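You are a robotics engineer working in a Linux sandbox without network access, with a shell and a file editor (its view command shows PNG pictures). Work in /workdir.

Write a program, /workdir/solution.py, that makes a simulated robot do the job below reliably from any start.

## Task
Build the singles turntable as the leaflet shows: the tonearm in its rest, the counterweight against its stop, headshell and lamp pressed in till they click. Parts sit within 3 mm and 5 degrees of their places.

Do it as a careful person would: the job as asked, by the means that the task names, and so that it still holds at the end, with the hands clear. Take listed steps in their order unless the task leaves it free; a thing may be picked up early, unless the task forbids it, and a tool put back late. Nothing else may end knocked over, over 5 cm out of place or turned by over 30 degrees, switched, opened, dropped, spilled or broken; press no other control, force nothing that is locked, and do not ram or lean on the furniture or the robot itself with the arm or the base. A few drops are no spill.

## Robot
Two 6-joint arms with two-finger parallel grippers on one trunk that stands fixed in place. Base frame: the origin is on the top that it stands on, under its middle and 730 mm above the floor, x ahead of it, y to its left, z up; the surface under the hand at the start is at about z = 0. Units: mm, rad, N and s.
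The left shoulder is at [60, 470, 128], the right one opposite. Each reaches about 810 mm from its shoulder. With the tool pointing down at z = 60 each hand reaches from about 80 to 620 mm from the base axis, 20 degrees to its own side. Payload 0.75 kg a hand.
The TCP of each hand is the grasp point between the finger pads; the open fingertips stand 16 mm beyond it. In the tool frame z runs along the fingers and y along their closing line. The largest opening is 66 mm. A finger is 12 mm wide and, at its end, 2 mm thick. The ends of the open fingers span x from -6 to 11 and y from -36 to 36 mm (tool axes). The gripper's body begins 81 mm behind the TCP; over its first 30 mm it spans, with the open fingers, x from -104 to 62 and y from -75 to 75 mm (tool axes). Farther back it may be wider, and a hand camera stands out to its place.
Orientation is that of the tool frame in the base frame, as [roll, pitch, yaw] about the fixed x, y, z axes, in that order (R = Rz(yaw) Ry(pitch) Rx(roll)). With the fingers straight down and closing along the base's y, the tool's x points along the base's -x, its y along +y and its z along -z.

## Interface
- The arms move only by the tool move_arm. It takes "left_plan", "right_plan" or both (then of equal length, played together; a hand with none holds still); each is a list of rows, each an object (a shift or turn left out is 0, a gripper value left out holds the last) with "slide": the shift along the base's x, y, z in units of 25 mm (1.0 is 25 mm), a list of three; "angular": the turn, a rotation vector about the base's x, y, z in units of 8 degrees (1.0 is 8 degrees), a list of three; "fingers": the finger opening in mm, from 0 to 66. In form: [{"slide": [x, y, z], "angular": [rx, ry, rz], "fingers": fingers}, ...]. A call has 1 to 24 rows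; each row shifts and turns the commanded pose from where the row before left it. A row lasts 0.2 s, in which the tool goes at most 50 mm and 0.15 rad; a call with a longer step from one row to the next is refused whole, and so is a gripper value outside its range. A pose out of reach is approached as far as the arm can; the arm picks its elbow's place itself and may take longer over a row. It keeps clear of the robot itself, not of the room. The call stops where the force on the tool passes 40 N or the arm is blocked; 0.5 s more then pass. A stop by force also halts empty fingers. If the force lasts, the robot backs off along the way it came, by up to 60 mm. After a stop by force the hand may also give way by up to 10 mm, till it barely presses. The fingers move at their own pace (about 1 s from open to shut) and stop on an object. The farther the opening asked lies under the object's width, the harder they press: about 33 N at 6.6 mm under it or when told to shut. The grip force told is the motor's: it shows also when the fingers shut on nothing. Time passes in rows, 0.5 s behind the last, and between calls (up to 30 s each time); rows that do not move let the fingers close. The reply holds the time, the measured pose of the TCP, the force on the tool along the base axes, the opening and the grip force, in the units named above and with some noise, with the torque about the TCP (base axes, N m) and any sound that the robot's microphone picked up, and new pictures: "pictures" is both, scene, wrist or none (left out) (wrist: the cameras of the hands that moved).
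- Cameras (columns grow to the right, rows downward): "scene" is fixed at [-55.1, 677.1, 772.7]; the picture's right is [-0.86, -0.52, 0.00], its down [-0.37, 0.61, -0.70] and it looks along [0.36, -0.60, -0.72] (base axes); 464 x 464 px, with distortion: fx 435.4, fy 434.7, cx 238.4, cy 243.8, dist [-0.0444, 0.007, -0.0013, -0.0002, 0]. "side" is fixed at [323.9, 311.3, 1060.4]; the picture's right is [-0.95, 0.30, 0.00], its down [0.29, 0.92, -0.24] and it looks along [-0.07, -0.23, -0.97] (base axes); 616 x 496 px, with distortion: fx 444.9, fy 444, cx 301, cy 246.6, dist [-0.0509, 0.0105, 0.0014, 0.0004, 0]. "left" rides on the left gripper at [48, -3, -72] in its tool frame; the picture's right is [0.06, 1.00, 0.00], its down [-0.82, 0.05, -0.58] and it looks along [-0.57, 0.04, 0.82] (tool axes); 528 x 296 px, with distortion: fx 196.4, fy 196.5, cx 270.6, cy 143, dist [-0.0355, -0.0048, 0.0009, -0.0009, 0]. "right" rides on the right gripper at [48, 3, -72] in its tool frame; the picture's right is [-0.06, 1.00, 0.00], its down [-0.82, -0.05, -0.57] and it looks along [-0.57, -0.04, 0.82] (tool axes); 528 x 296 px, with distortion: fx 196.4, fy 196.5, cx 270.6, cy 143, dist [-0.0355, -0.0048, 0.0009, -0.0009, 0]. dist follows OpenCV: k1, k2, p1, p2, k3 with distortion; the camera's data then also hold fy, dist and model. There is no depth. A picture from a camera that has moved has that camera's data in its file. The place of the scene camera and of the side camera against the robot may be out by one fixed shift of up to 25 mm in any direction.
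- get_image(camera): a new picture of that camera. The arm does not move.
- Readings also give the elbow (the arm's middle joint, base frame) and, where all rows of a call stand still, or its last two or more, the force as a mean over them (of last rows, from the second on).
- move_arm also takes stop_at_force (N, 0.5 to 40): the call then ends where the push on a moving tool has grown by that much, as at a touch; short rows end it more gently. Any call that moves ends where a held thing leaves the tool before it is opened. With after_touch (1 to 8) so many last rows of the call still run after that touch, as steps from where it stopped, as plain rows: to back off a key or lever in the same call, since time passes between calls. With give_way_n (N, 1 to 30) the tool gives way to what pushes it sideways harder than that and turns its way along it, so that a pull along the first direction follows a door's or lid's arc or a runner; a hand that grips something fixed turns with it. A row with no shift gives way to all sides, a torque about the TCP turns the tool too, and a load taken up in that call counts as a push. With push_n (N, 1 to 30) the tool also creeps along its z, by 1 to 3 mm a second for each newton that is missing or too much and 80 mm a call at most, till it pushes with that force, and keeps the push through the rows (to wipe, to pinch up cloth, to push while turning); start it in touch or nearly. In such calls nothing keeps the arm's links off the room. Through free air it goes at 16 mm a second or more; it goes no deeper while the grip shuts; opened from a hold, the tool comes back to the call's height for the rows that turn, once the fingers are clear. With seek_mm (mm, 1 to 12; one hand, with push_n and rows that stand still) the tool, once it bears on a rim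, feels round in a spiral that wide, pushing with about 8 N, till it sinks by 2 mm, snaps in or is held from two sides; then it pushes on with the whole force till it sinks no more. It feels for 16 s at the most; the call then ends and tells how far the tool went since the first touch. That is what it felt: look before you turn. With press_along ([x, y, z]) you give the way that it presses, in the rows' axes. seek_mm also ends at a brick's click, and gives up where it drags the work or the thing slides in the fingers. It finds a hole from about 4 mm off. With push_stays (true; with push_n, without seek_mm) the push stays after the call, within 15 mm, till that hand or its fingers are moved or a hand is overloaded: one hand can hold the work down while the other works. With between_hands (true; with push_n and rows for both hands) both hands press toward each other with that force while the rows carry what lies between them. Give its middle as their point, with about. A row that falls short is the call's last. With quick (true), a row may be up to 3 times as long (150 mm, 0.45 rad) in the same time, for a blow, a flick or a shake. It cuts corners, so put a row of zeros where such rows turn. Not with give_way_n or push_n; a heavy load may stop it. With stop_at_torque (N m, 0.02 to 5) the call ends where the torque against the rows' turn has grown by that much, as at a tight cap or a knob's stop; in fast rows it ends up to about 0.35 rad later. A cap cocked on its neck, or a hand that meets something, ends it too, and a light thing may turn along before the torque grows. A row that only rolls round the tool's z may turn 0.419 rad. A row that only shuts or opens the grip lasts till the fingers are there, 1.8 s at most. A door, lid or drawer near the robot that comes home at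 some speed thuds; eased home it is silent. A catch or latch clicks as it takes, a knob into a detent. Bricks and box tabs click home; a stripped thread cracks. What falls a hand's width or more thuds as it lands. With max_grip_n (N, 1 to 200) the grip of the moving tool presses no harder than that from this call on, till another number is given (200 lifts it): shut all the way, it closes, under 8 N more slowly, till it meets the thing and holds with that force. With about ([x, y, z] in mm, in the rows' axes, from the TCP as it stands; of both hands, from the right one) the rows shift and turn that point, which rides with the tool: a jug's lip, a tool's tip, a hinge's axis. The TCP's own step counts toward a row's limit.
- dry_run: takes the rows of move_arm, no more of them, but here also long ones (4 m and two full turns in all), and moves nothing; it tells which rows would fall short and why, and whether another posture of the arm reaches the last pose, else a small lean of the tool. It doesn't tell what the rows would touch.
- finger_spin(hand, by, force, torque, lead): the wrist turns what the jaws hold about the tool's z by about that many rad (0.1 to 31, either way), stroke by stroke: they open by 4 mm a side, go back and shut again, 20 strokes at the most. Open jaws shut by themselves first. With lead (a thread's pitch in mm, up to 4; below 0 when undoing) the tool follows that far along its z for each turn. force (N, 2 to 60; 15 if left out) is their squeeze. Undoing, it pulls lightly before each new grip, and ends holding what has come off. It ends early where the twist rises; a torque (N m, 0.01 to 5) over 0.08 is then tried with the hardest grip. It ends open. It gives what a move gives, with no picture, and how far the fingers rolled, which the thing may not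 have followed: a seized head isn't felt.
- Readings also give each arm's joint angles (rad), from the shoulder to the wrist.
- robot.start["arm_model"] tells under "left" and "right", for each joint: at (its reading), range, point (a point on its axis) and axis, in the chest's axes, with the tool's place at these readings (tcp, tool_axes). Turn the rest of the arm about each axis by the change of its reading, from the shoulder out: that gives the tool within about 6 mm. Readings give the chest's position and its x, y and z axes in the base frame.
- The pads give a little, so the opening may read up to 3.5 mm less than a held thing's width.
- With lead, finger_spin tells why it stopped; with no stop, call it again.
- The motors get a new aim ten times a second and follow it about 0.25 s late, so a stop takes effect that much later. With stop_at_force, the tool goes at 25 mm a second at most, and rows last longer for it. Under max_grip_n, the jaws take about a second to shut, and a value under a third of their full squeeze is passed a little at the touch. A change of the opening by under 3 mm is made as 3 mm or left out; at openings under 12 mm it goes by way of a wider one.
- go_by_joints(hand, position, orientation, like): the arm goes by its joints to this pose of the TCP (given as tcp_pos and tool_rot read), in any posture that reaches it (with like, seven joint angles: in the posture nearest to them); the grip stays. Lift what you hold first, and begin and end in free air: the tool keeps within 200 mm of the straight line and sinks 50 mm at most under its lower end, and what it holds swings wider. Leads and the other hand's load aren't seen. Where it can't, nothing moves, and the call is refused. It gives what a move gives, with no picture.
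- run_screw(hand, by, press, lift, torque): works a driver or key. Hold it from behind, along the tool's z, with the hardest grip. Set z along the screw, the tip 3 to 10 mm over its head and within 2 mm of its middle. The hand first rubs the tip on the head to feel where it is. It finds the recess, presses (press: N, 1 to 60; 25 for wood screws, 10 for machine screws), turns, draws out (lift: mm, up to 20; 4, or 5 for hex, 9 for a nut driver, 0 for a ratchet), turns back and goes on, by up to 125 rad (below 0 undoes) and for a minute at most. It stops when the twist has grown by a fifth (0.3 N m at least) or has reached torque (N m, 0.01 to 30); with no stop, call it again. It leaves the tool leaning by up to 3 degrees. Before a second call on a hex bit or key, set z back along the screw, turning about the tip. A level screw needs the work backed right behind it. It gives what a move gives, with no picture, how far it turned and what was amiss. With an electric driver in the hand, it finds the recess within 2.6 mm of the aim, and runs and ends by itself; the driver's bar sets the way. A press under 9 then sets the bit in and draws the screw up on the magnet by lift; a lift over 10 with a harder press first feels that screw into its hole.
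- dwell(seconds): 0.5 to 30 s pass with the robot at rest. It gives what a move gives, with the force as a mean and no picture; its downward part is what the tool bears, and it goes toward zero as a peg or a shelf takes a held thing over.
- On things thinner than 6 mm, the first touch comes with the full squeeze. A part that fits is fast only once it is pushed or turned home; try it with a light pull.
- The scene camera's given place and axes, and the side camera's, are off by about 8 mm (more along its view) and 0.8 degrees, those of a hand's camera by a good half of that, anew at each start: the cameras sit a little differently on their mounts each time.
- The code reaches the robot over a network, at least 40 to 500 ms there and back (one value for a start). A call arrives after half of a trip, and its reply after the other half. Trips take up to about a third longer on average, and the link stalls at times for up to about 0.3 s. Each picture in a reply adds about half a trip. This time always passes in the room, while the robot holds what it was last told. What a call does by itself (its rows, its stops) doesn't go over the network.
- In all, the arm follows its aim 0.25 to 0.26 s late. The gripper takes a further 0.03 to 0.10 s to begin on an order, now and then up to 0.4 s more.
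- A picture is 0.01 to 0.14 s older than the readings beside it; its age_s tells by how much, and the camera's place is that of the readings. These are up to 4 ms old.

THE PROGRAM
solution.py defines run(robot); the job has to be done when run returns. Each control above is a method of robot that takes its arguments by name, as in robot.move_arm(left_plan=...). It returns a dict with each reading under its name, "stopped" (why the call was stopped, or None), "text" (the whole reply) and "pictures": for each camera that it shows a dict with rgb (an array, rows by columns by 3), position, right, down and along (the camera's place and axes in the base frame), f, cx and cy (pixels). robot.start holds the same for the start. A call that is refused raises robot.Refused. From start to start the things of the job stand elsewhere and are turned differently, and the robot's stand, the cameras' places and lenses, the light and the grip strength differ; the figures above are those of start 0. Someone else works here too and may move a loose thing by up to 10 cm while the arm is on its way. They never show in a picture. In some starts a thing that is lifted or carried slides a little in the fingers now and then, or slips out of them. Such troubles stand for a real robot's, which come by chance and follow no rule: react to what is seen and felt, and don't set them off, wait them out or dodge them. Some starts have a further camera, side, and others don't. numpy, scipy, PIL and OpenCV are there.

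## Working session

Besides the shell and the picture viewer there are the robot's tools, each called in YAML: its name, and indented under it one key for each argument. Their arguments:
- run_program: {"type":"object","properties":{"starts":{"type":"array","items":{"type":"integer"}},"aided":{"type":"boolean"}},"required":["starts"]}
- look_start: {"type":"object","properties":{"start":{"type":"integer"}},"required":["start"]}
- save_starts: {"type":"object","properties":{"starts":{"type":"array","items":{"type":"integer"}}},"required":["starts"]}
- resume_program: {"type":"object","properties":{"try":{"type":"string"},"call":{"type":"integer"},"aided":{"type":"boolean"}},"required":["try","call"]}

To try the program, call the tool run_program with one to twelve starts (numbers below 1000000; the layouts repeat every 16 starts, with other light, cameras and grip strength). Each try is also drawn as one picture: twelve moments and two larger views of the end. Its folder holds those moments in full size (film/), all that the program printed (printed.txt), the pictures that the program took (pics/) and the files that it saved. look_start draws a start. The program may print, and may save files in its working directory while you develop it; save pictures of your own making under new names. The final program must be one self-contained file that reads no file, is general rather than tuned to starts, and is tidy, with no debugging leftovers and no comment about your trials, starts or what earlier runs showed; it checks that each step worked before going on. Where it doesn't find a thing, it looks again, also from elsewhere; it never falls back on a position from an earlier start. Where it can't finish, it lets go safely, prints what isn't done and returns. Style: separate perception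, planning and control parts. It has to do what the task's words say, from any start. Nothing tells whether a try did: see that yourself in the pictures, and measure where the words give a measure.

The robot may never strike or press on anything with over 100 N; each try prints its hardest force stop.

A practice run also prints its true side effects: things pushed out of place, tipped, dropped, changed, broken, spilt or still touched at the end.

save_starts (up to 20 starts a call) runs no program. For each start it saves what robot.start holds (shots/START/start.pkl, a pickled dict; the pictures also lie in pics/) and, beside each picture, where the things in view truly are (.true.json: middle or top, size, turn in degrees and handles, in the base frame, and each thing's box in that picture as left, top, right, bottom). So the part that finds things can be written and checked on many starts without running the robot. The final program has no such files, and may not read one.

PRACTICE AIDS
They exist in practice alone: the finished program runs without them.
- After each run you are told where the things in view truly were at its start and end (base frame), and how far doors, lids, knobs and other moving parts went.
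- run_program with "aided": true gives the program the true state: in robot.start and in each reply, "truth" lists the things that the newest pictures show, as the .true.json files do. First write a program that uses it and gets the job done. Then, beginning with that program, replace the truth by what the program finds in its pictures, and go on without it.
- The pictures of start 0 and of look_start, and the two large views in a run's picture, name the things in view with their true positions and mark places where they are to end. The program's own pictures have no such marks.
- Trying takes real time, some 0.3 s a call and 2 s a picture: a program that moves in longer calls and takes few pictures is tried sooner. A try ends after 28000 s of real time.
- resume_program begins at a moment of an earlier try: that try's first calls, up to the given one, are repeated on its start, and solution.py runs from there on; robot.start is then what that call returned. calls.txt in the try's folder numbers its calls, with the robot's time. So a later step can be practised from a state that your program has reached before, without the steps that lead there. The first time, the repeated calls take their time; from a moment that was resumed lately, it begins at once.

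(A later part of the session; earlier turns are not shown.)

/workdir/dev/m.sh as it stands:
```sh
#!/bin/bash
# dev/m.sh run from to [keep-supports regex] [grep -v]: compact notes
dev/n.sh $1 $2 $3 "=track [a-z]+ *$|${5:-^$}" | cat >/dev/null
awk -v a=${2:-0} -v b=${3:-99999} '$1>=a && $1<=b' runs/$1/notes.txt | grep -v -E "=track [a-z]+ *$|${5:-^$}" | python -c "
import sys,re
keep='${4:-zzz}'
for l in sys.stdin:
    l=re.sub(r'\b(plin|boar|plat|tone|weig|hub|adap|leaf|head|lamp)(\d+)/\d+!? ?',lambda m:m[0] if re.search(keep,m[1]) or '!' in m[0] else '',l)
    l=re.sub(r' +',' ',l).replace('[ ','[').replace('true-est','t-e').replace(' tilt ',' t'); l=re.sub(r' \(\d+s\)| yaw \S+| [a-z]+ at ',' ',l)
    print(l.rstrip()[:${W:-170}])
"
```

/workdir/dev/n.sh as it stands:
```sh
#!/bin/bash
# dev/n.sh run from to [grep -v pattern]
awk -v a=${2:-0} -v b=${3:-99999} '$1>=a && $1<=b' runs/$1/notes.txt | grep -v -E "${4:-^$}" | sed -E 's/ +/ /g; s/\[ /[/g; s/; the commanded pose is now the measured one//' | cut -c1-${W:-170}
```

```bash
cd /workdir; export OMP_NUM_THREADS=1 OPENBLAS_NUM_THREADS=1; W=190 dev/m.sh 029_start148 0 999 'plat' '=look (left|right) *$|=sight plinth|locate plinth|=sits' | awk '/fit platter/{on=1} /fit adapter/{exit} on' | cut -c1-190 | head -90; W=190 dev/m.sh 029_start157 0 999 'plat|hub' '=look (left|right) *$|=sight plinth|locate plinth|=sits' | grep -B7 UNABLE
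```

```text
 58 fit platter
 58 locate platter
 64 =look left
 64 =sight platter [m1008 s0.84/784 o1.1] [m1008 s0.84/783 o1.1] [m1006 s0.84/780 o1.1] 7s
 64 =locate platter [337.7 330. 11.8] t0.4 t-e [-3.7 3. 0.2] t0
 64 take platter
 64 =choose_grip platter <left w40.3 d11 lean0 op58 c0.0> 11s
 64 grasp platter
 67 =look left plat83/305
 69 =look left plat80/496
 72 =home_in left 1.03 5s
 73 =grasp platter [2.2 0. 30.2] gap 39.8
 75 =look left plat75/443 | held [1.9 0.3 30.6] ax [0.1 -0.6 -57.3] gap 39.8 | [336.6 331.4 52. ] t1.0 t-e [-3.6 3.6 1. ] t0
 75 =take platter [336.6 331.4 52. ] t1.0 t-e [-3.6 3.6 1. ] t0
 75 =make_ready platter <left w40.3 d11 lean1 op58 c0.2>
 75 present platter
 76 >> row 6 (left hand): the held thing left the tool
 78 UNABLE present platter : the platter has slipped out of the fingers
 78 fit platter
 81 =look left
 83 =look left
 83 locate platter
 85 =look left
 87 =look left 6s
 87 =sight platter [m387 s0.85/332 o1.0] [m385 s0.85/330 o1.0] [m380 s0.85/317 o1.0] 14s
 87 =locate platter [334.2 337.3 13.3] t0.2 t-e [-3.2 4.7 -1.3] t0
 87 take platter
 87 =choose_grip platter <left w40.3 d11 lean0 op58 c0.0> 22s
 87 grasp platter
 90 =look left plat83/308
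 92 =look left plat81/502
 93 =home_in left 1.50
 94 =grasp platter [2.2 0. 28.5] gap 39.8
 96 =look left plat74/438 | held [2.1 0.3 29.1] ax [0.4 -0.7 -57.3] gap 39.8 | [332.2 338.8 53.4] t1.1 t-e [-3.2 4.2 -0.4] t1
 96 =take platter [332.2 338.8 53.4] t1.1 t-e [-3.2 4.2 -0.4] t1
 96 =make_ready platter <left w40.3 d11 lean1 op58 c1.4>
 96 present platter
 97 >> row 11 (left hand): the held thing left the tool
 99 UNABLE present platter : the platter has slipped out of the fingers
 99 fit platter
 102 =look left
 104 =look left
 104 locate platter
 106 =look left
 108 =look left
 108 =sight platter [m416 s0.83/320 o1.1] [m415 s0.83/317 o1.1] [m-39 s0.57/12 o-0.5] 14s
 110 =look left
 112 =look left
 112 =sight platter [m701 s0.80/716 o0.7] [m-30 s0.25/38 o-0.1] [m-47 s0.42/34 o-0.6] 7s
 112 =locate platter [342.3 231.6 40. ] t19.2 t-e [-3.3 5.4 0. ] t19
 112 take platter
 112 =choose_grip platter <left w40.3 d11 lean11 op58 c0.4> 19s
 112 grasp platter
 115 =look left plat78/374
 117 =track lamp [306.6 -270.7 23.8]
 117 =look left plat76/446
 118 =home_in left 0.70
 119 =grasp platter [-1.8 0. 29.9] gap 39.8
 121 =look left plat77/403 | held [-1.5 0.1 29.9] ax [10. -0.1 -56.4] gap 39.8 | [342.5 232.8 79.4] t18.6 t-e [-3.5 5.2 0.6] t19
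 121 =take platter [342.5 232.8 79.4] t18.6 t-e [-3.5 5.2 0.6] t19
 121 =make_ready platter <left w40.3 d11 lean10 op58 c0.9>
 121 present platter
 122 >> row 5 (left hand): the held thing left the tool
 124 UNABLE present platter : the platter has slipped out of the fingers
 124 fit platter
 127 =look left
 129 =look left
 129 locate platter
 131 =look left
 133 =look left
 133 =sight platter [m443 s0.83/359 o1.0] [m443 s0.84/358 o1.0] [m441 s0.83/354 o1.0] 5s
 133 =locate platter [346.1 224.5 41.1] t18.8 t-e [-3.1 4.5 -1.1] t19
 133 take platter
 133 =choose_grip platter <left w40.3 d11 lean10 op58 c0.4> 11s
 133 grasp platter
 136 =look left plat78/365
 138 =look left plat78/476
 139 =home_in left 0.42
 140 =grasp platter [-0.5 0. 29.3] gap 39.8
 141 >> row 8 (left hand): the held thing left the tool
 143 UNABLE take platter : the platter has slipped out of the fingers
 143 fit platter
 146 =look left
 148 =look left
 148 locate platter
 150 =look left
 152 =look left
 152 =sight platter [m542 s0.82/536 o0.8] [m-26 s0.13/62 o-1.8] [m-40 s0.47/5 o-0.6] 6s
 152 =locate platter [349.7 223. 40.5] t18.6 t-e [-2.7 5. -0.5] t19
 152 take platter
 29 =choose_grip hub <right w50 d8 lean0 op66 c0.0>
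 29 grasp hub
 31 =look right hub72/110
 33 =look right hub74/141
 35 =home_in right 0.95
 36 =grasp hub [1.9 0. 42.2] gap 48.4
 37 >> row 7 (right hand): the held thing left the tool
 39 UNABLE take hub : the hub has slipped out of the fingers
--
 147 =home_in left 0.66
 148 =grasp platter [5.3 0. 29.8] gap 39.7
 150 =look left plat78/526 | held [5.7 0.1 29.2] ax [-9.2 -0.1 -56.6] gap 39.7 | [221.4 267.2 52.7] t0.7 t-e [1.6 -4.2 0.3] t1
 150 =take platter [221.4 267.2 52.7] t0.7 t-e [1.6 -4.2 0.3] t1
 150 =make_ready platter <left w40.3 d11 lean9 op58 c3.6>
 150 present platter
 151 >> row 18 (left hand): the held thing left the tool
 153 UNABLE present platter : the platter has slipped out of the fingersException ignored on flushing sys.stdout:
BrokenPipeError: [Errno 32] Broken pipe
```

```bash
cd /workdir && ls && cat dev/cfg.json && wc -l src/*.py && ls runs | tail -30
```

```text
dev
pics
runs
shots
solution.py
src
start0
tab.py
{}
    19 src/00_head.py
   306 src/10_geometry.py
    68 src/15_linkage.py
   168 src/20_models.py
   201 src/30_camera.py
   291 src/35_world.py
   329 src/40_find.py
   555 src/50_plan.py
   241 src/60_control.py
   510 src/70_job.py
  2688 total
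024_start124
024_start125
024_start126
025_start7
026_start112
027_start99
028_start128
028_start129
028_start131
028_start133
028_start134
028_start135
028_start136
028_start137
028_start138
028_start139
028_start140
028_start143
029_start133
029_start134
029_start144
029_start145
029_start146
029_start147
029_start148
029_start151
029_start153
029_start155
029_start157
029_start159
```

```bash
cd /workdir && cat src/00_head.py src/10_geometry.py src/15_linkage.py src/20_models.py
```

```text
"""Assemble the singles turntable with two arms and their hand cameras.

The file has five parts: geometry, the models of the things, perception, planning and control,
followed by the job itself. Lengths are in mm, forces in N, angles in rad unless a name says otherwise.
"""
import copy
import heapq
import itertools
from contextlib import suppress
from dataclasses import dataclass
from functools import cached_property

import cv2
import numpy as np
from scipy.linalg import block_diag
from scipy.spatial import ConvexHull
from scipy.spatial.transform import Rotation
from scipy.stats import qmc

# ======================================================================================
# Geometry
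# ======================================================================================

X, Y, Z = np.eye(3)


def unit(v):
    v = np.asarray(v, float)
    return v / np.maximum(np.linalg.norm(v, axis=-1, keepdims=True), 1e-12)


def skew(v):
    return np.array([[0, -v[2], v[1]], [v[2], 0, -v[0]], [-v[1], v[0], 0]], float)


def rot(vector):
    """The rotation matrix of a rotation vector."""
    return cv2.Rodrigues(np.asarray(vector, float))[0]


def rotvec(matrix):
    return Rotation.from_matrix(matrix).as_rotvec()


def turn(axis, degrees):
    return rot(unit(axis) * np.radians(degrees))


def degrees_between(a, b):
    return float(np.degrees(np.arccos(np.clip(unit(a) @ unit(b), -1, 1))))


def swing(a, b):
    """The least rotation that takes direction a to direction b."""
    a, b = unit(a), unit(b)
    axis = np.cross(a, b)
    if np.linalg.norm(axis) < 1e-9:
        axis = np.cross(a, X if abs(a[0]) < 0.9 else Y)
    return turn(axis, degrees_between(a, b))


def bearing(v):
    """The compass direction of a vector, in degrees from x toward y."""
    return float(np.degrees(np.arctan2(v[1], v[0])))


def scatter(count, dimensions):
    """Evenly scattered points in the unit cube."""
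    return qmc.Halton(dimensions, scramble=False).random(count + 1)[1:]


def directions(count):
    """Unit vectors spread evenly over the sphere."""
    z = 1 - (2 * np.arange(count) + 1) / count
    angles = np.arange(count) * np.pi * (3 - np.sqrt(5))
    return np.c_[np.sqrt(1 - z * z) * np.cos(angles), np.sqrt(1 - z * z) * np.sin(angles), z]


class Pose:
    """A rigid placement: rotation R, then shift t."""

    def __init__(self, R=None, t=(0, 0, 0)):
        self.R = np.eye(3) if R is None else np.asarray(R, float)
        self.t = np.array(t, float)

    def __matmul__(self, other):
        return Pose(self.R @ other.R, self.R @ other.t + self.t)

    def __call__(self, points):
        return np.asarray(points, float) @ self.R.T + self.t

    @property
    def inv(self):
        return Pose(self.R.T, -self.R.T @ self.t)

    def moved(self, shift):
        return Pose(self.R, self.t + shift)

    def nudged(self, step):
        """Shifted by step[:3] and turned by step[3:] about its own origin, both in the outer axes."""
        return Pose(rot(step[3:]) @ self.R, self.t + step[:3])

    def step_to(self, other):
        return np.r_[other.t - self.t, rotvec(other.R @ self.R.T)]

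    def apart(self, other, lever=30):
        """How far two poses differ, in mm, with the turn between them taken at so long a lever."""
        return float(np.linalg.norm(self.step_to(other) * np.repeat([1, lever], 3)))

    def toward(self, other, share):
        return self.nudged(self.step_to(other) * share)


class Cone:
    """A frustum from point a (radius ra) to point b (radius rb), solid or with a bore."""

    def __init__(self, a, b, ra, rb, material, trust=1.0, bore=0.0):
        self.a = np.array(a, float)
        self.length = float(np.linalg.norm(np.subtract(b, a)))
        self.axes = swing(Z, np.subtract(b, a))
        self.ra, self.rb, self.bore, self.material, self.trust = ra, rb, bore, material, trust
        self.slope = (rb - ra) / self.length
        self.centre = (self.a + b) / 2
        self.reach = float(np.hypot(self.length / 2, max(ra, rb)))

    def placed(self, pose):
        return Cone(pose(self.a), pose(2 * self.centre - self.a), self.ra, self.rb, self.material, self.trust, self.bore)

    def at(self, keys):
        """Surface points for rows of (angle, share of the length, whether in the bore)."""
        radius = np.where(keys[:, 2] > 0, self.bore, self.ra + (self.rb - self.ra) * keys[:, 1])
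        local = np.c_[radius * np.cos(keys[:, 0]), radius * np.sin(keys[:, 0]), self.length * keys[:, 1]]
        return local @ self.axes.T + self.a

    def outline(self, eye, spacing):
        """Keys and tangents of points along the rims and the two silhouette lines."""
        eye = (eye - self.a) @ self.axes
        keys, tangents = [], []
        for end, inner, radius in ((0, 0, self.ra), (1, 0, self.rb), (0, 1, self.bore), (1, 1, self.bore)):
            if radius > 0 and (end or self.length > 0.3):
                angles = np.linspace(0, 2 * np.pi, max(8, int(2 * np.pi * radius / spacing)), endpoint=False)
                keys.append(np.c_[angles, np.tile([end, inner], (len(angles), 1))])
                tangents.append(np.c_[-np.sin(angles), np.cos(angles), 0 * angles])
        cosine = (self.ra + self.slope * eye[2]) / max(np.hypot(eye[0], eye[1]), 1e-6)
        if abs(cosine) < 1 and self.length > 2:
            count = max(1, int(self.length / spacing))
            shares = (np.arange(count) + 0.5) / count
            for sign in (-1, 1):
                angle = np.arctan2(eye[1], eye[0]) + sign * np.arccos(cosine)
                keys.append(np.c_[np.full(count, angle), shares, 0 * shares])
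                tangents.append(np.tile([self.slope * np.cos(angle), self.slope * np.sin(angle), 1], (count, 1)))
        return np.vstack(keys), unit(np.vstack(tangents)) @ self.axes.T

    def hit(self, eye, rays):
        """The distance along each ray to the solid (inf for a miss) and the normal there."""
        o, d = (eye - self.a) @ self.axes, rays @ self.axes
        upper = o[2] > self.length / 2
        with np.errstate(all="ignore"):
            side = self._wall(o, d, self.ra, self.slope, -1)
            inner = self._wall(o, d, self.bore, 0, 1) if self.bore else np.inf
            cap = (self.length * upper - o[2]) / d[:, 2]
            radius = np.hypot(o[0] + cap * d[:, 0], o[1] + cap * d[:, 1])
            cap = np.where((radius >= self.bore) & (radius <= (self.rb if upper else self.ra)) & (cap > 0), cap, np.inf)
        distance = np.minimum(np.minimum(side, inner), cap)
        p = o + d * np.where(np.isfinite(distance), distance, 0)[:, None]
        normal = unit(np.c_[p[:, :2], -self.slope * np.hypot(p[:, 0], p[:, 1])])
        normal[inner < side] *= -1
        normal[cap == distance] = Z if upper else -Z
        return distance, normal @ self.axes.T

    def _wall(self, o, d, radius, slope, sign):
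        r = radius + slope * o[2]
        a = d[:, 0] ** 2 + d[:, 1] ** 2 - (slope * d[:, 2]) ** 2
        b = o[0] * d[:, 0] + o[1] * d[:, 1] - r * slope * d[:, 2]
        distance = (sign * np.sqrt(b * b - a * (o[0] ** 2 + o[1] ** 2 - r * r)) - b) / a
        height = o[2] + distance * d[:, 2]
        return np.where((height >= 0) & (height <= self.length) & (distance > 0), distance, np.inf)

    def distance(self, points):
        """About how far the points lie outside the solid."""
        p = (points - self.a) @ self.axes
        along = np.abs(p[:, 2] - self.length / 2) - self.length / 2
        radius = np.hypot(p[:, 0], p[:, 1])
        across = radius - (self.ra + self.slope * np.clip(p[:, 2], 0, self.length))
        if self.bore:
            across = np.maximum(across, self.bore - radius)
        return np.hypot(np.maximum(along, 0), np.maximum(across, 0)) + np.minimum(np.maximum(along, across), 0)

    def lowest(self, up):
        """The least value of point . up over the solid."""
        along = up @ self.axes[:, 2]
        across = np.sqrt(max(0.0, 1 - along ** 2))
        return self.a @ up + min(-self.ra * across, self.length * along - self.rb * across)


class Hull:
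    """A convex solid given by its corners."""

    def __init__(self, corners, material, trust=1.0):
        self.corners, self.material, self.trust = np.array(corners, float), material, trust
        hull = ConvexHull(self.corners)
        self.planes = np.unique(np.round(hull.equations, 6), axis=0)
        self.edges = sorted({tuple(sorted(np.delete(face, k)))
                             for face, plane, others in zip(hull.simplices, hull.equations, hull.neighbors)
                             for k in range(3) if plane[:3] @ hull.equations[others[k], :3] < 0.97})
        self.centre = self.corners.mean(0)
        self.reach = float(np.linalg.norm(self.corners - self.centre, axis=1).max())

    def placed(self, pose):
        return Hull(pose(self.corners), self.material, self.trust)

    def at(self, keys):
        """Edge points for rows of (corner, corner, share of the way)."""
        a, b = self.corners[keys[:, 0].astype(int)], self.corners[keys[:, 1].astype(int)]
        return a + (b - a) * keys[:, 2:]

    def outline(self, eye, spacing):
        keys, tangents = [], []
        for i, j in self.edges:
            edge = self.corners[j] - self.corners[i]
            count = max(1, int(np.linalg.norm(edge) / spacing))
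            keys.append(np.c_[np.full(count, i), np.full(count, j), (np.arange(count) + 0.5) / count])
            tangents.append(np.tile(unit(edge), (count, 1)))
        return np.vstack(keys), np.vstack(tangents)

    def hit(self, eye, rays):
        slant = rays @ self.planes[:, :3].T
        slant[slant == 0] = 1e-12
        crossing = -(self.planes[:, :3] @ eye + self.planes[:, 3]) / slant
        entries = np.where(slant < 0, crossing, -np.inf)
        enter, leave = entries.max(1), np.where(slant > 0, crossing, np.inf).min(1)
        return np.where((enter <= leave) & (enter > 0), enter, np.inf), self.planes[entries.argmax(1), :3]

    def distance(self, points):
        return (points @ self.planes[:, :3].T + self.planes[:, 3]).max(1)

    def lowest(self, up):
        return float((self.corners @ up).min())


def rod(axis, through, start, end, radius, material, trust=1.0, end_radius=None, bore=0.0):
    """A cylinder (or frustum) along an axis through a point."""
    through = np.asarray(through, float)
    return Cone(through + axis * start, through + axis * end, radius,
                radius if end_radius is None else end_radius, material, trust, bore)


def box(xs, ys, zs, material, trust=1.0):
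    return Hull(list(itertools.product(xs, ys, zs)), material, trust)


class Shape:
    """A rigid thing made of solids. A round one is the same at every turn about its z axis."""

    SIDES = directions(80)

    def __init__(self, solids, is_round=False):
        self.solids, self.is_round = solids, is_round
        self.low = np.array([self.lowest(axis) for axis in np.eye(3)])
        self.high = -np.array([self.lowest(-axis) for axis in np.eye(3)])
        self.centre = (self.low + self.high) / 2
        self.reach = max(-self.lowest(-side) - side @ self.centre for side in self.SIDES)

    def lowest(self, up):
        return min(solid.lowest(up) for solid in self.solids)

    def distance(self, points):
        return np.min([solid.distance(points) for solid in self.solids], 0)

    @cached_property
    def surface(self):
        """Rows of point, normal, material and area, spread over the outside."""
        rows = []
        for solid in self.solids:
            spacing = np.clip(solid.reach / 6, 2.2, 11)
            skin = spacing / 5
            low = np.array([solid.lowest(axis) for axis in np.eye(3)]) - skin
            size = np.array([-solid.lowest(-axis) for axis in np.eye(3)]) + skin - low
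            points = low + size * scatter(int(size.prod() / (skin * spacing ** 2)), 3)
            distance = solid.distance(points)
            points, distance = (v[(distance > 0) & (distance < skin)] for v in (points, distance))
            normals = unit(np.stack([solid.distance(points + 0.01 * axis) - distance for axis in np.eye(3)], 1))
            points = points - normals * distance[:, None]
            outside = self.distance(points + 0.04 * normals) > 0.02
            rows.append(np.c_[points, normals, np.tile([solid.material, spacing ** 2], (len(points), 1))][outside])
        return np.vstack(rows)

    @cached_property
    def points(self):
        """Points on the faces and edges, to test for collisions."""
        edges = [solid.at(solid.outline(solid.centre, np.clip(solid.reach / 6, 3, 8))[0]) for solid in self.solids]
        return np.vstack(edges + [self.surface[::3, :3]])

    @cached_property
    def spots(self):
        """Some surface rows of equal area, and from which of the SIDES each can be seen."""
        surface = self.surface[~np.isin(self.surface[:, 6], NONDESCRIPT)]
        area = np.cumsum(surface[:, 7])
        count = int(np.clip(6 * self.reach, 160, 420))
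        spots = surface[np.searchsorted(area, (np.arange(count) + 0.5) / count * area[-1])]
        spots[:, 7] = area[-1] / count
        seen = []
        for side in self.SIDES:
            eye = self.centre + 3000 * side
            sight = spots[:, :3] + 0.3 * spots[:, 3:6] - eye
            depth = np.min([solid.hit(eye, unit(sight))[0] for solid in self.solids], 0)
            seen.append((depth > np.linalg.norm(sight, axis=1) - 1) | (spots[:, 3:6] @ side < 0.05))
        return spots, np.array(seen)


def gap_between(first, second, enough=30.0):
    """About the least distance between two (shape, pose) pairs, if that is under enough."""
    least = enough
    apart = np.linalg.norm(first[1](first[0].centre) - second[1](second[0].centre))
    if apart < first[0].reach + second[0].reach + enough:
        for (shape, pose), (other, other_pose) in ((first, second), (second, first)):
            points = (pose.inv @ other_pose)(other.points)
            points = points[np.all((points > shape.low - least) & (points < shape.high + least), 1)]
            if len(points):
                least = min(least, shape.distance(points).min())
    return float(least)


def height_over_table(shape, pose):
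    return pose.t[2] + shape.lowest(pose.R[2])
class Linkage:
    """The nominal kinematics of one arm. Its six angles follow the right arm's signs on both sides."""

    JOINTS = [0, 1, 3, 4, 5, 6]

    def __init__(self, model, chest):
        points, axes = np.array(model["point"]), np.array(model["axis"])
        side = np.sign(axes[0][2])
        self.signs = np.array([side, 1, 1, side, 1, side])
        self.base = chest @ Pose(t=points[1])
        upper = points[3] - points[1]
        self.lengths = [np.linalg.norm(v) for v in (upper, points[5] - points[3], model["tcp"] - points[5])]
        self.crank = np.arctan2(upper @ np.cross(axes[1], Z), upper[2]) - model["at"][1]
        self.limits = np.array(model["range"])[self.JOINTS]

    def angles(self, reading):
        return np.array(reading)[self.JOINTS] * self.signs

    def chain(self, q):
        """The point and the axis of each joint, and the tool's pose."""
        swivel = self.base.R @ rot(Z * q[0])
        fore = swivel @ rot(Y * (q[1] + q[2]))
        rolled = fore @ rot(Z * q[3])
        tool = rolled @ rot(Y * q[4]) @ rot(Z * q[5])
        shoulder = self.base.t
        elbow = shoulder + self.lengths[0] * (swivel @ rot(Y * (q[1] + self.crank)))[:, 2]
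        wrist = elbow + self.lengths[1] * fore[:, 2]
        points = np.array([shoulder, shoulder, elbow, wrist, wrist, wrist])
        axes = np.array([swivel[:, 2], swivel[:, 1], swivel[:, 1], fore[:, 2], rolled[:, 1], tool[:, 2]])
        return points, axes, Pose(tool, wrist + self.lengths[2] * tool[:, 2])

    def pose(self, q):
        return self.chain(q)[2]

    def jacobian(self, q):
        points, axes, tool = self.chain(q)
        return np.vstack([np.cross(axes, tool.t - points).T, axes.T])

    def solve(self, pose, like=None):
        """The angles that give a pose (nearest to like, else with the wrist bent down), or None out of reach."""
        upper, fore, hand = self.lengths
        pose = self.base.inv @ pose
        x, y, z = pose.t - hand * pose.R[:, 2]
        span = np.sqrt(x * x + y * y + z * z)
        cosine = (span ** 2 - upper ** 2 - fore ** 2) / (2 * upper * fore)
        if abs(cosine) >= 1:
            return None
        bend = np.arccos(cosine)
        lean = np.arctan2(np.hypot(x, y), z) - np.arctan2(fore * np.sin(bend), upper + fore * cosine)
        swivel = np.arctan2(y, x)
        w = (rot(Z * swivel) @ rot(Y * (lean + bend))).T @ pose.R
        q = np.array([swivel, lean - self.crank, bend + self.crank, np.arctan2(w[1, 2], w[0, 2]),
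                      np.arccos(np.clip(w[2, 2], -1, 1)), np.arctan2(w[2, 1], -w[2, 0])])
        if like is None:
            return q
        options = [q, q * [1, 1, 1, 1, -1, 1] + [0, 0, 0, np.pi, 0, np.pi]]
        options = [like + (option - like + np.pi) % (2 * np.pi) - np.pi for option in options]
        return min(options, key=lambda option: np.abs(option - like).sum())

    def room(self, q):
        """How far the posture keeps from the joints' limits and from a straight elbow or wrist."""
        if q is None:
            return -1.0
        points = self.chain(q)[0]
        return float(min((q - self.limits[:, 0]).min(), (self.limits[:, 1] - q).min(), q[4] - 0.15,
                         q[2] - self.crank - 0.2, (np.hypot(*(points[3] - points[0])[:2]) - 70) / 200))


# ======================================================================================
# The things. Each is described in its own frame; the kit's frames have x to its back and z up.
# ======================================================================================

(TABLE, TEAL, MAT, BLACK, SILVER, STEEL, BRASS, WOOD, RED, YELLOW, WHITE, BAND, DULL, HOLE, PAPER, FINGER,
 UNKNOWN) = range(17)
NONDESCRIPT = (DULL, UNKNOWN)

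# For each material: its mean lightness, red against green and yellow against blue, then the lower triangle
# of the Cholesky factor of their covariance.
TONES = np.array([
$TONES])
TONE_MEAN = TONES[:, :3]
TONE_WHITENING = np.linalg.inv([[[a, 0, 0], [b, c, 0], [d, e, f]] for a, b, c, d, e, f in TONES[:, 3:]])
TONE_PEAK = np.log(np.linalg.det(TONE_WHITENING))

ORIGIN = np.zeros(3)
DECK = $ph
BEARING = np.array([$bx, $by, DECK])
SOCKET = np.array([$sx, $sy, DECK])
PIVOT = np.array([$vx, $vy, DECK])
REST = np.array([$rx, $ry, DECK])
TUBE = np.array([0, 0, $tz])


def hole(axis, through, radius):
    """The dark mouth of a hole in a face that looks along the axis."""
    return rod(axis, through, 0, 0.1, radius, HOLE)


def block(centre, half_x, half_y, heights, material, trust=1.0):
    x, y, z = centre
    return box((x - half_x, x + half_x), (y - half_y, y + half_y), np.add(heights, z), material, trust)


PLINTH = Shape([
    block(ORIGIN, $px, $py, ($pz0, DECK), TEAL, 0.5),
    block(ORIGIN, 110, 142, (0, $pz0), UNKNOWN, 0),
    rod(Z, BEARING, 0, 0.1, $matr, MAT),
    rod(Z, BEARING, 0, $bearh, $bearr, BRASS),
    hole(Z, BEARING + $bearh * Z, $bearo),
    rod(Z, SOCKET, 0, $sh, $sr, BLACK),
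    hole(Z, SOCKET + $sh * Z, 3.3),
    rod(Z, PIVOT, 0, $flh, $flr, SILVER),
    rod(Z, PIVOT, $flh, $vh, $vr, BLACK),
    rod(Z, PIVOT, $vh, $pinh, $pinr, STEEL),
    rod(Z, REST, 0, $rh, $rr, BLACK),
    block(REST, $rt, $rw, ($rh, $rb), BLACK),
    block(REST + $rm * Y, $rt, $rp, ($rb, $rtop), BLACK),
    block(REST - $rm * Y, $rt, $rp, ($rb, $rtop), BLACK)])

BOARD = Shape([
    block(ORIGIN, $bX, $bY, (0, $bh), WOOD),
    rod(Z, ($h1x, $h1y, 0), $bh, $h1h, $h1r, WOOD),
    hole(Z, ($h1x, $h1y, $h1h), $h1o),
    rod(Z, ($h2x, $h2y, 0), $bh, $h2h, $h2r, WOOD),
    hole(Z, ($h2x, $h2y, $h2h), $h2o),
    rod(Z, ($tx, $ty, 0), $bh, $th, $tr, WOOD, 0.5),
    rod(Z, ($tx, $ty, 0), $th, 46, 4.5, WOOD, 0),
    block(($fx, $ty, 0), 4, 8, ($bh, 60), UNKNOWN, 0),
    *(block((70, -6 + side, 0), 14, 2, ($bh, 20), WOOD, 0) for side in (-12, 12)),
    block(($kx, $ky, 0), $kX, $kY, ($bh, $kh), WOOD, 0.5)])

LEAFLET = Shape([
    Hull([(x + back, y, z) for x, z in (($Lx0, 0), ($Lx1, $Lh)) for y in (-$Lw, $Lw) for back in (0, 2)], PAPER, 0.3),
    *(Hull([(x, y + side, z) for x, z in (($Wx0, 0), ($Wx1, 0), ($Wx2, $Wh)) for side in (-1, 1)], PAPER, 0.3)
      for y in (-$Wy, $Wy))])

HUB = Shape([
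    rod(Z, ORIGIN, 0, $hub0, $shr, STEEL),
    rod(Z, ORIGIN, $hub0, $hub1, $hubr, WHITE),
    rod(Z, ORIGIN, $hub1, $hubT, $spr, STEEL),
    rod(Z, ORIGIN, $hubT, $hubL, $spr, STEEL, 0.5, $sptip)], is_round=True)

PLATTER = Shape([
    rod(Z, ORIGIN, $Pb0, $Pbh - 0.2, $Pbr, DULL, 0),
    rod(Z, ORIGIN, $Pbh - 0.2, $Pbh, $Pbr, SILVER),
    hole(Z, $Pbh * Z, $Po),
    *(block(ORIGIN, *half, heights, material, trust) for half in ((73, $Psw), ($Psw, 73))
      for heights, material, trust in ((($Psz0, $Psz1 - 0.2), DULL, 0), (($Psz1 - 0.2, $Psz1), SILVER, 1))),
    rod(Z, ORIGIN, 0, $Ph - 0.2, 87, DULL, 0, bore=71.5),
    rod(Z, ORIGIN, $Ph - 0.2, $Ph, $Pmr, BLACK, bore=$Pmi)])

ADAPTER = Shape([
    rod(Z, ORIGIN, 0, $ah1, $ar, YELLOW),
    rod(Z, ORIGIN, $ah1, $ah, $ar, YELLOW, 0.3, $ar2),
    hole(Z, $ah * Z, $ao),
    hole(-Z, ORIGIN, $ao0)], is_round=True)

TONEARM = Shape([
    rod(Z, ORIGIN, 0, $Hh, $Hr, SILVER),
    rod(X, TUBE, $fr1, 0, $tubr, SILVER),
    rod(X, TUBE, $fr0, $fr1, $frr, BLACK),
    rod(X, TUBE, 9, $st1, $str, BLACK),
    rod(X, TUBE, $st1, $stub1, $stubr, STEEL)])

WEIGHT = Shape([
    rod(Z, ORIGIN, -$cwh, $cwh, $cwr, BRASS),
    hole(Z, $cwh * Z, $cwo),
    hole(-Z, -$cwh * Z, $cwo)], is_round=True)

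HEADSHELL = Shape([
    box(($hs0, $hs1), (-$hsw, $hsw), ($hsz0, $hsz1), RED),
    box(($hb0, $hb1), (-$hbw, $hbw), ($hbz, $hsz0), RED),
    rod(X, ORIGIN, $cl0, $cl1, $clr, BLACK),
    rod(X, ORIGIN, $cl1, $pl1, $plr, STEEL)])

LAMP = Shape([
    rod(Z, ORIGIN, 0, $l0, $lpr, STEEL),
    rod(Z, ORIGIN, $l0, $l1, $lr, SILVER),
    rod(Z, ORIGIN, $l1, $l2, $lbr, BAND),
    rod(Z, ORIGIN, $l2, $l3, $lr, SILVER),
    rod(Z, ORIGIN, $l3, $lL, $lr, SILVER, 1.0, $lcr)], is_round=True)

SHAPES = {"plinth": PLINTH, "board": BOARD, "leaflet": LEAFLET, "hub": HUB, "platter": PLATTER, "adapter": ADAPTER,
          "tonearm": TONEARM, "weight": WEIGHT, "headshell": HEADSHELL, "lamp": LAMP}

# Where the parts that have a cradle on the board lie in it.
CRADLES = {"tonearm": Pose(t=($tx, $ty, $th)),
           "weight": Pose(turn(Y, 90), (70, -6, 32)),
           "headshell": Pose(t=(-50.5, -5, 39.5))}

# What each part goes onto, and its pose in that thing's frame when it sits there.
SEATS = {"hub": ("plinth", Pose(t=BEARING - 22.4 * Z)),
         "platter": ("hub", Pose(t=30.7 * Z)),
         "adapter": ("platter", Pose(t=26.1 * Z)),
         "tonearm": ("plinth", Pose(t=PIVOT + 27.2 * Z)),
         "weight": ("tonearm", Pose(turn(Y, 90), TUBE + 30.5 * X)),
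         "headshell": ("tonearm", Pose(t=TUBE - 121.3 * X)),
         "lamp": ("plinth", Pose(t=SOCKET + 2.4 * Z))}

STOCKED_BOARD = Shape(BOARD.solids + [solid.placed(pose) for name, pose in CRADLES.items()
                                      for solid in SHAPES[name].solids])

# The middle of some parts' bulk on their z axis: turned over about it, such a part looks much the same.
BULK = {"hub": 35.5, "adapter": 5.0, "tonearm": TUBE[2], "lamp": 28.0}

# The middle of a finger's end, the middle of its pad and the hand's camera, in the tool's frame with the fingers shut.
FINGERTIP = np.array([2.2, 0, 16])
PAD = np.array([2.2, 0, 9])
EYE = np.array([48, 0, -72])
WIDEST = 66.0

# The robot: each finger in the tool's frame when shut, the gripper's body, the fingers' span, the mast and an arm.
FINGERS = [Shape([
    Hull([(x, side * y, 16) for x in (-2.72, 7.1) for y in (0, 1.67)]
         + [(x, side * y, -60) for x in (-30.39, 22.22) for y in (7.74, 35.26)], FINGER),
    rod(side * Y, (12, 0, -50), 4, 36, 14, UNKNOWN, 0),
    box((-22, 22), (side * 8, side * 38), (-81, -57), UNKNOWN, 0)]) for side in (-1, 1)]
GRIPPER = Shape([box((-38, 28), (-77, 77), (-106, -76), UNKNOWN, 0), box((20, 63), (-13, 13), (-94, -70), UNKNOWN, 0),
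                 box((-118, -36), (-26, 26), (-144, -96), UNKNOWN, 0), box((-42, 42), (-42, 42), (-215, -106), UNKNOWN, 0)])
SPAN = Shape([Hull([(x, y, 18) for x in (-5, 9) for y in (-37, 37)]
                   + [(x, y, -81) for x in (-34, 28) for y in (-72, 72)], UNKNOWN, 0)])
MAST = Shape([rod(Z, ORIGIN, 0, 75, 62, UNKNOWN, 0), rod(Z, ORIGIN, 75, 900, 36, UNKNOWN, 0)])
FOOT = Shape([rod(Z, ORIGIN, 0, 25, 125, UNKNOWN, 0), rod(Z, ORIGIN, 25, 160, 96, UNKNOWN, 0)])
UPPER_ARM = Shape([rod(Z, ORIGIN, 0, 306, 60, UNKNOWN, 0)])
FOREARM = Shape([rod(Z, ORIGIN, 0, 300, 45, UNKNOWN, 0, 40)])


def finger_parts(tool, opening):
    return [(finger, tool @ Pose(t=side * opening / 2 * Y)) for side, finger in zip((-1, 1), FINGERS)]


def arm_parts(linkage, angles):
    """The foot, the upper arm and the forearm as (shape, pose)."""
    shoulder, _, elbow, wrist = linkage.chain(angles)[0][:4]
    return [(FOOT, Pose(t=shoulder * [1, 1, 0])), (UPPER_ARM, Pose(swing(Z, elbow - shoulder), shoulder)),
            (FOREARM, Pose(swing(Z, wrist - elbow), elbow))]
```

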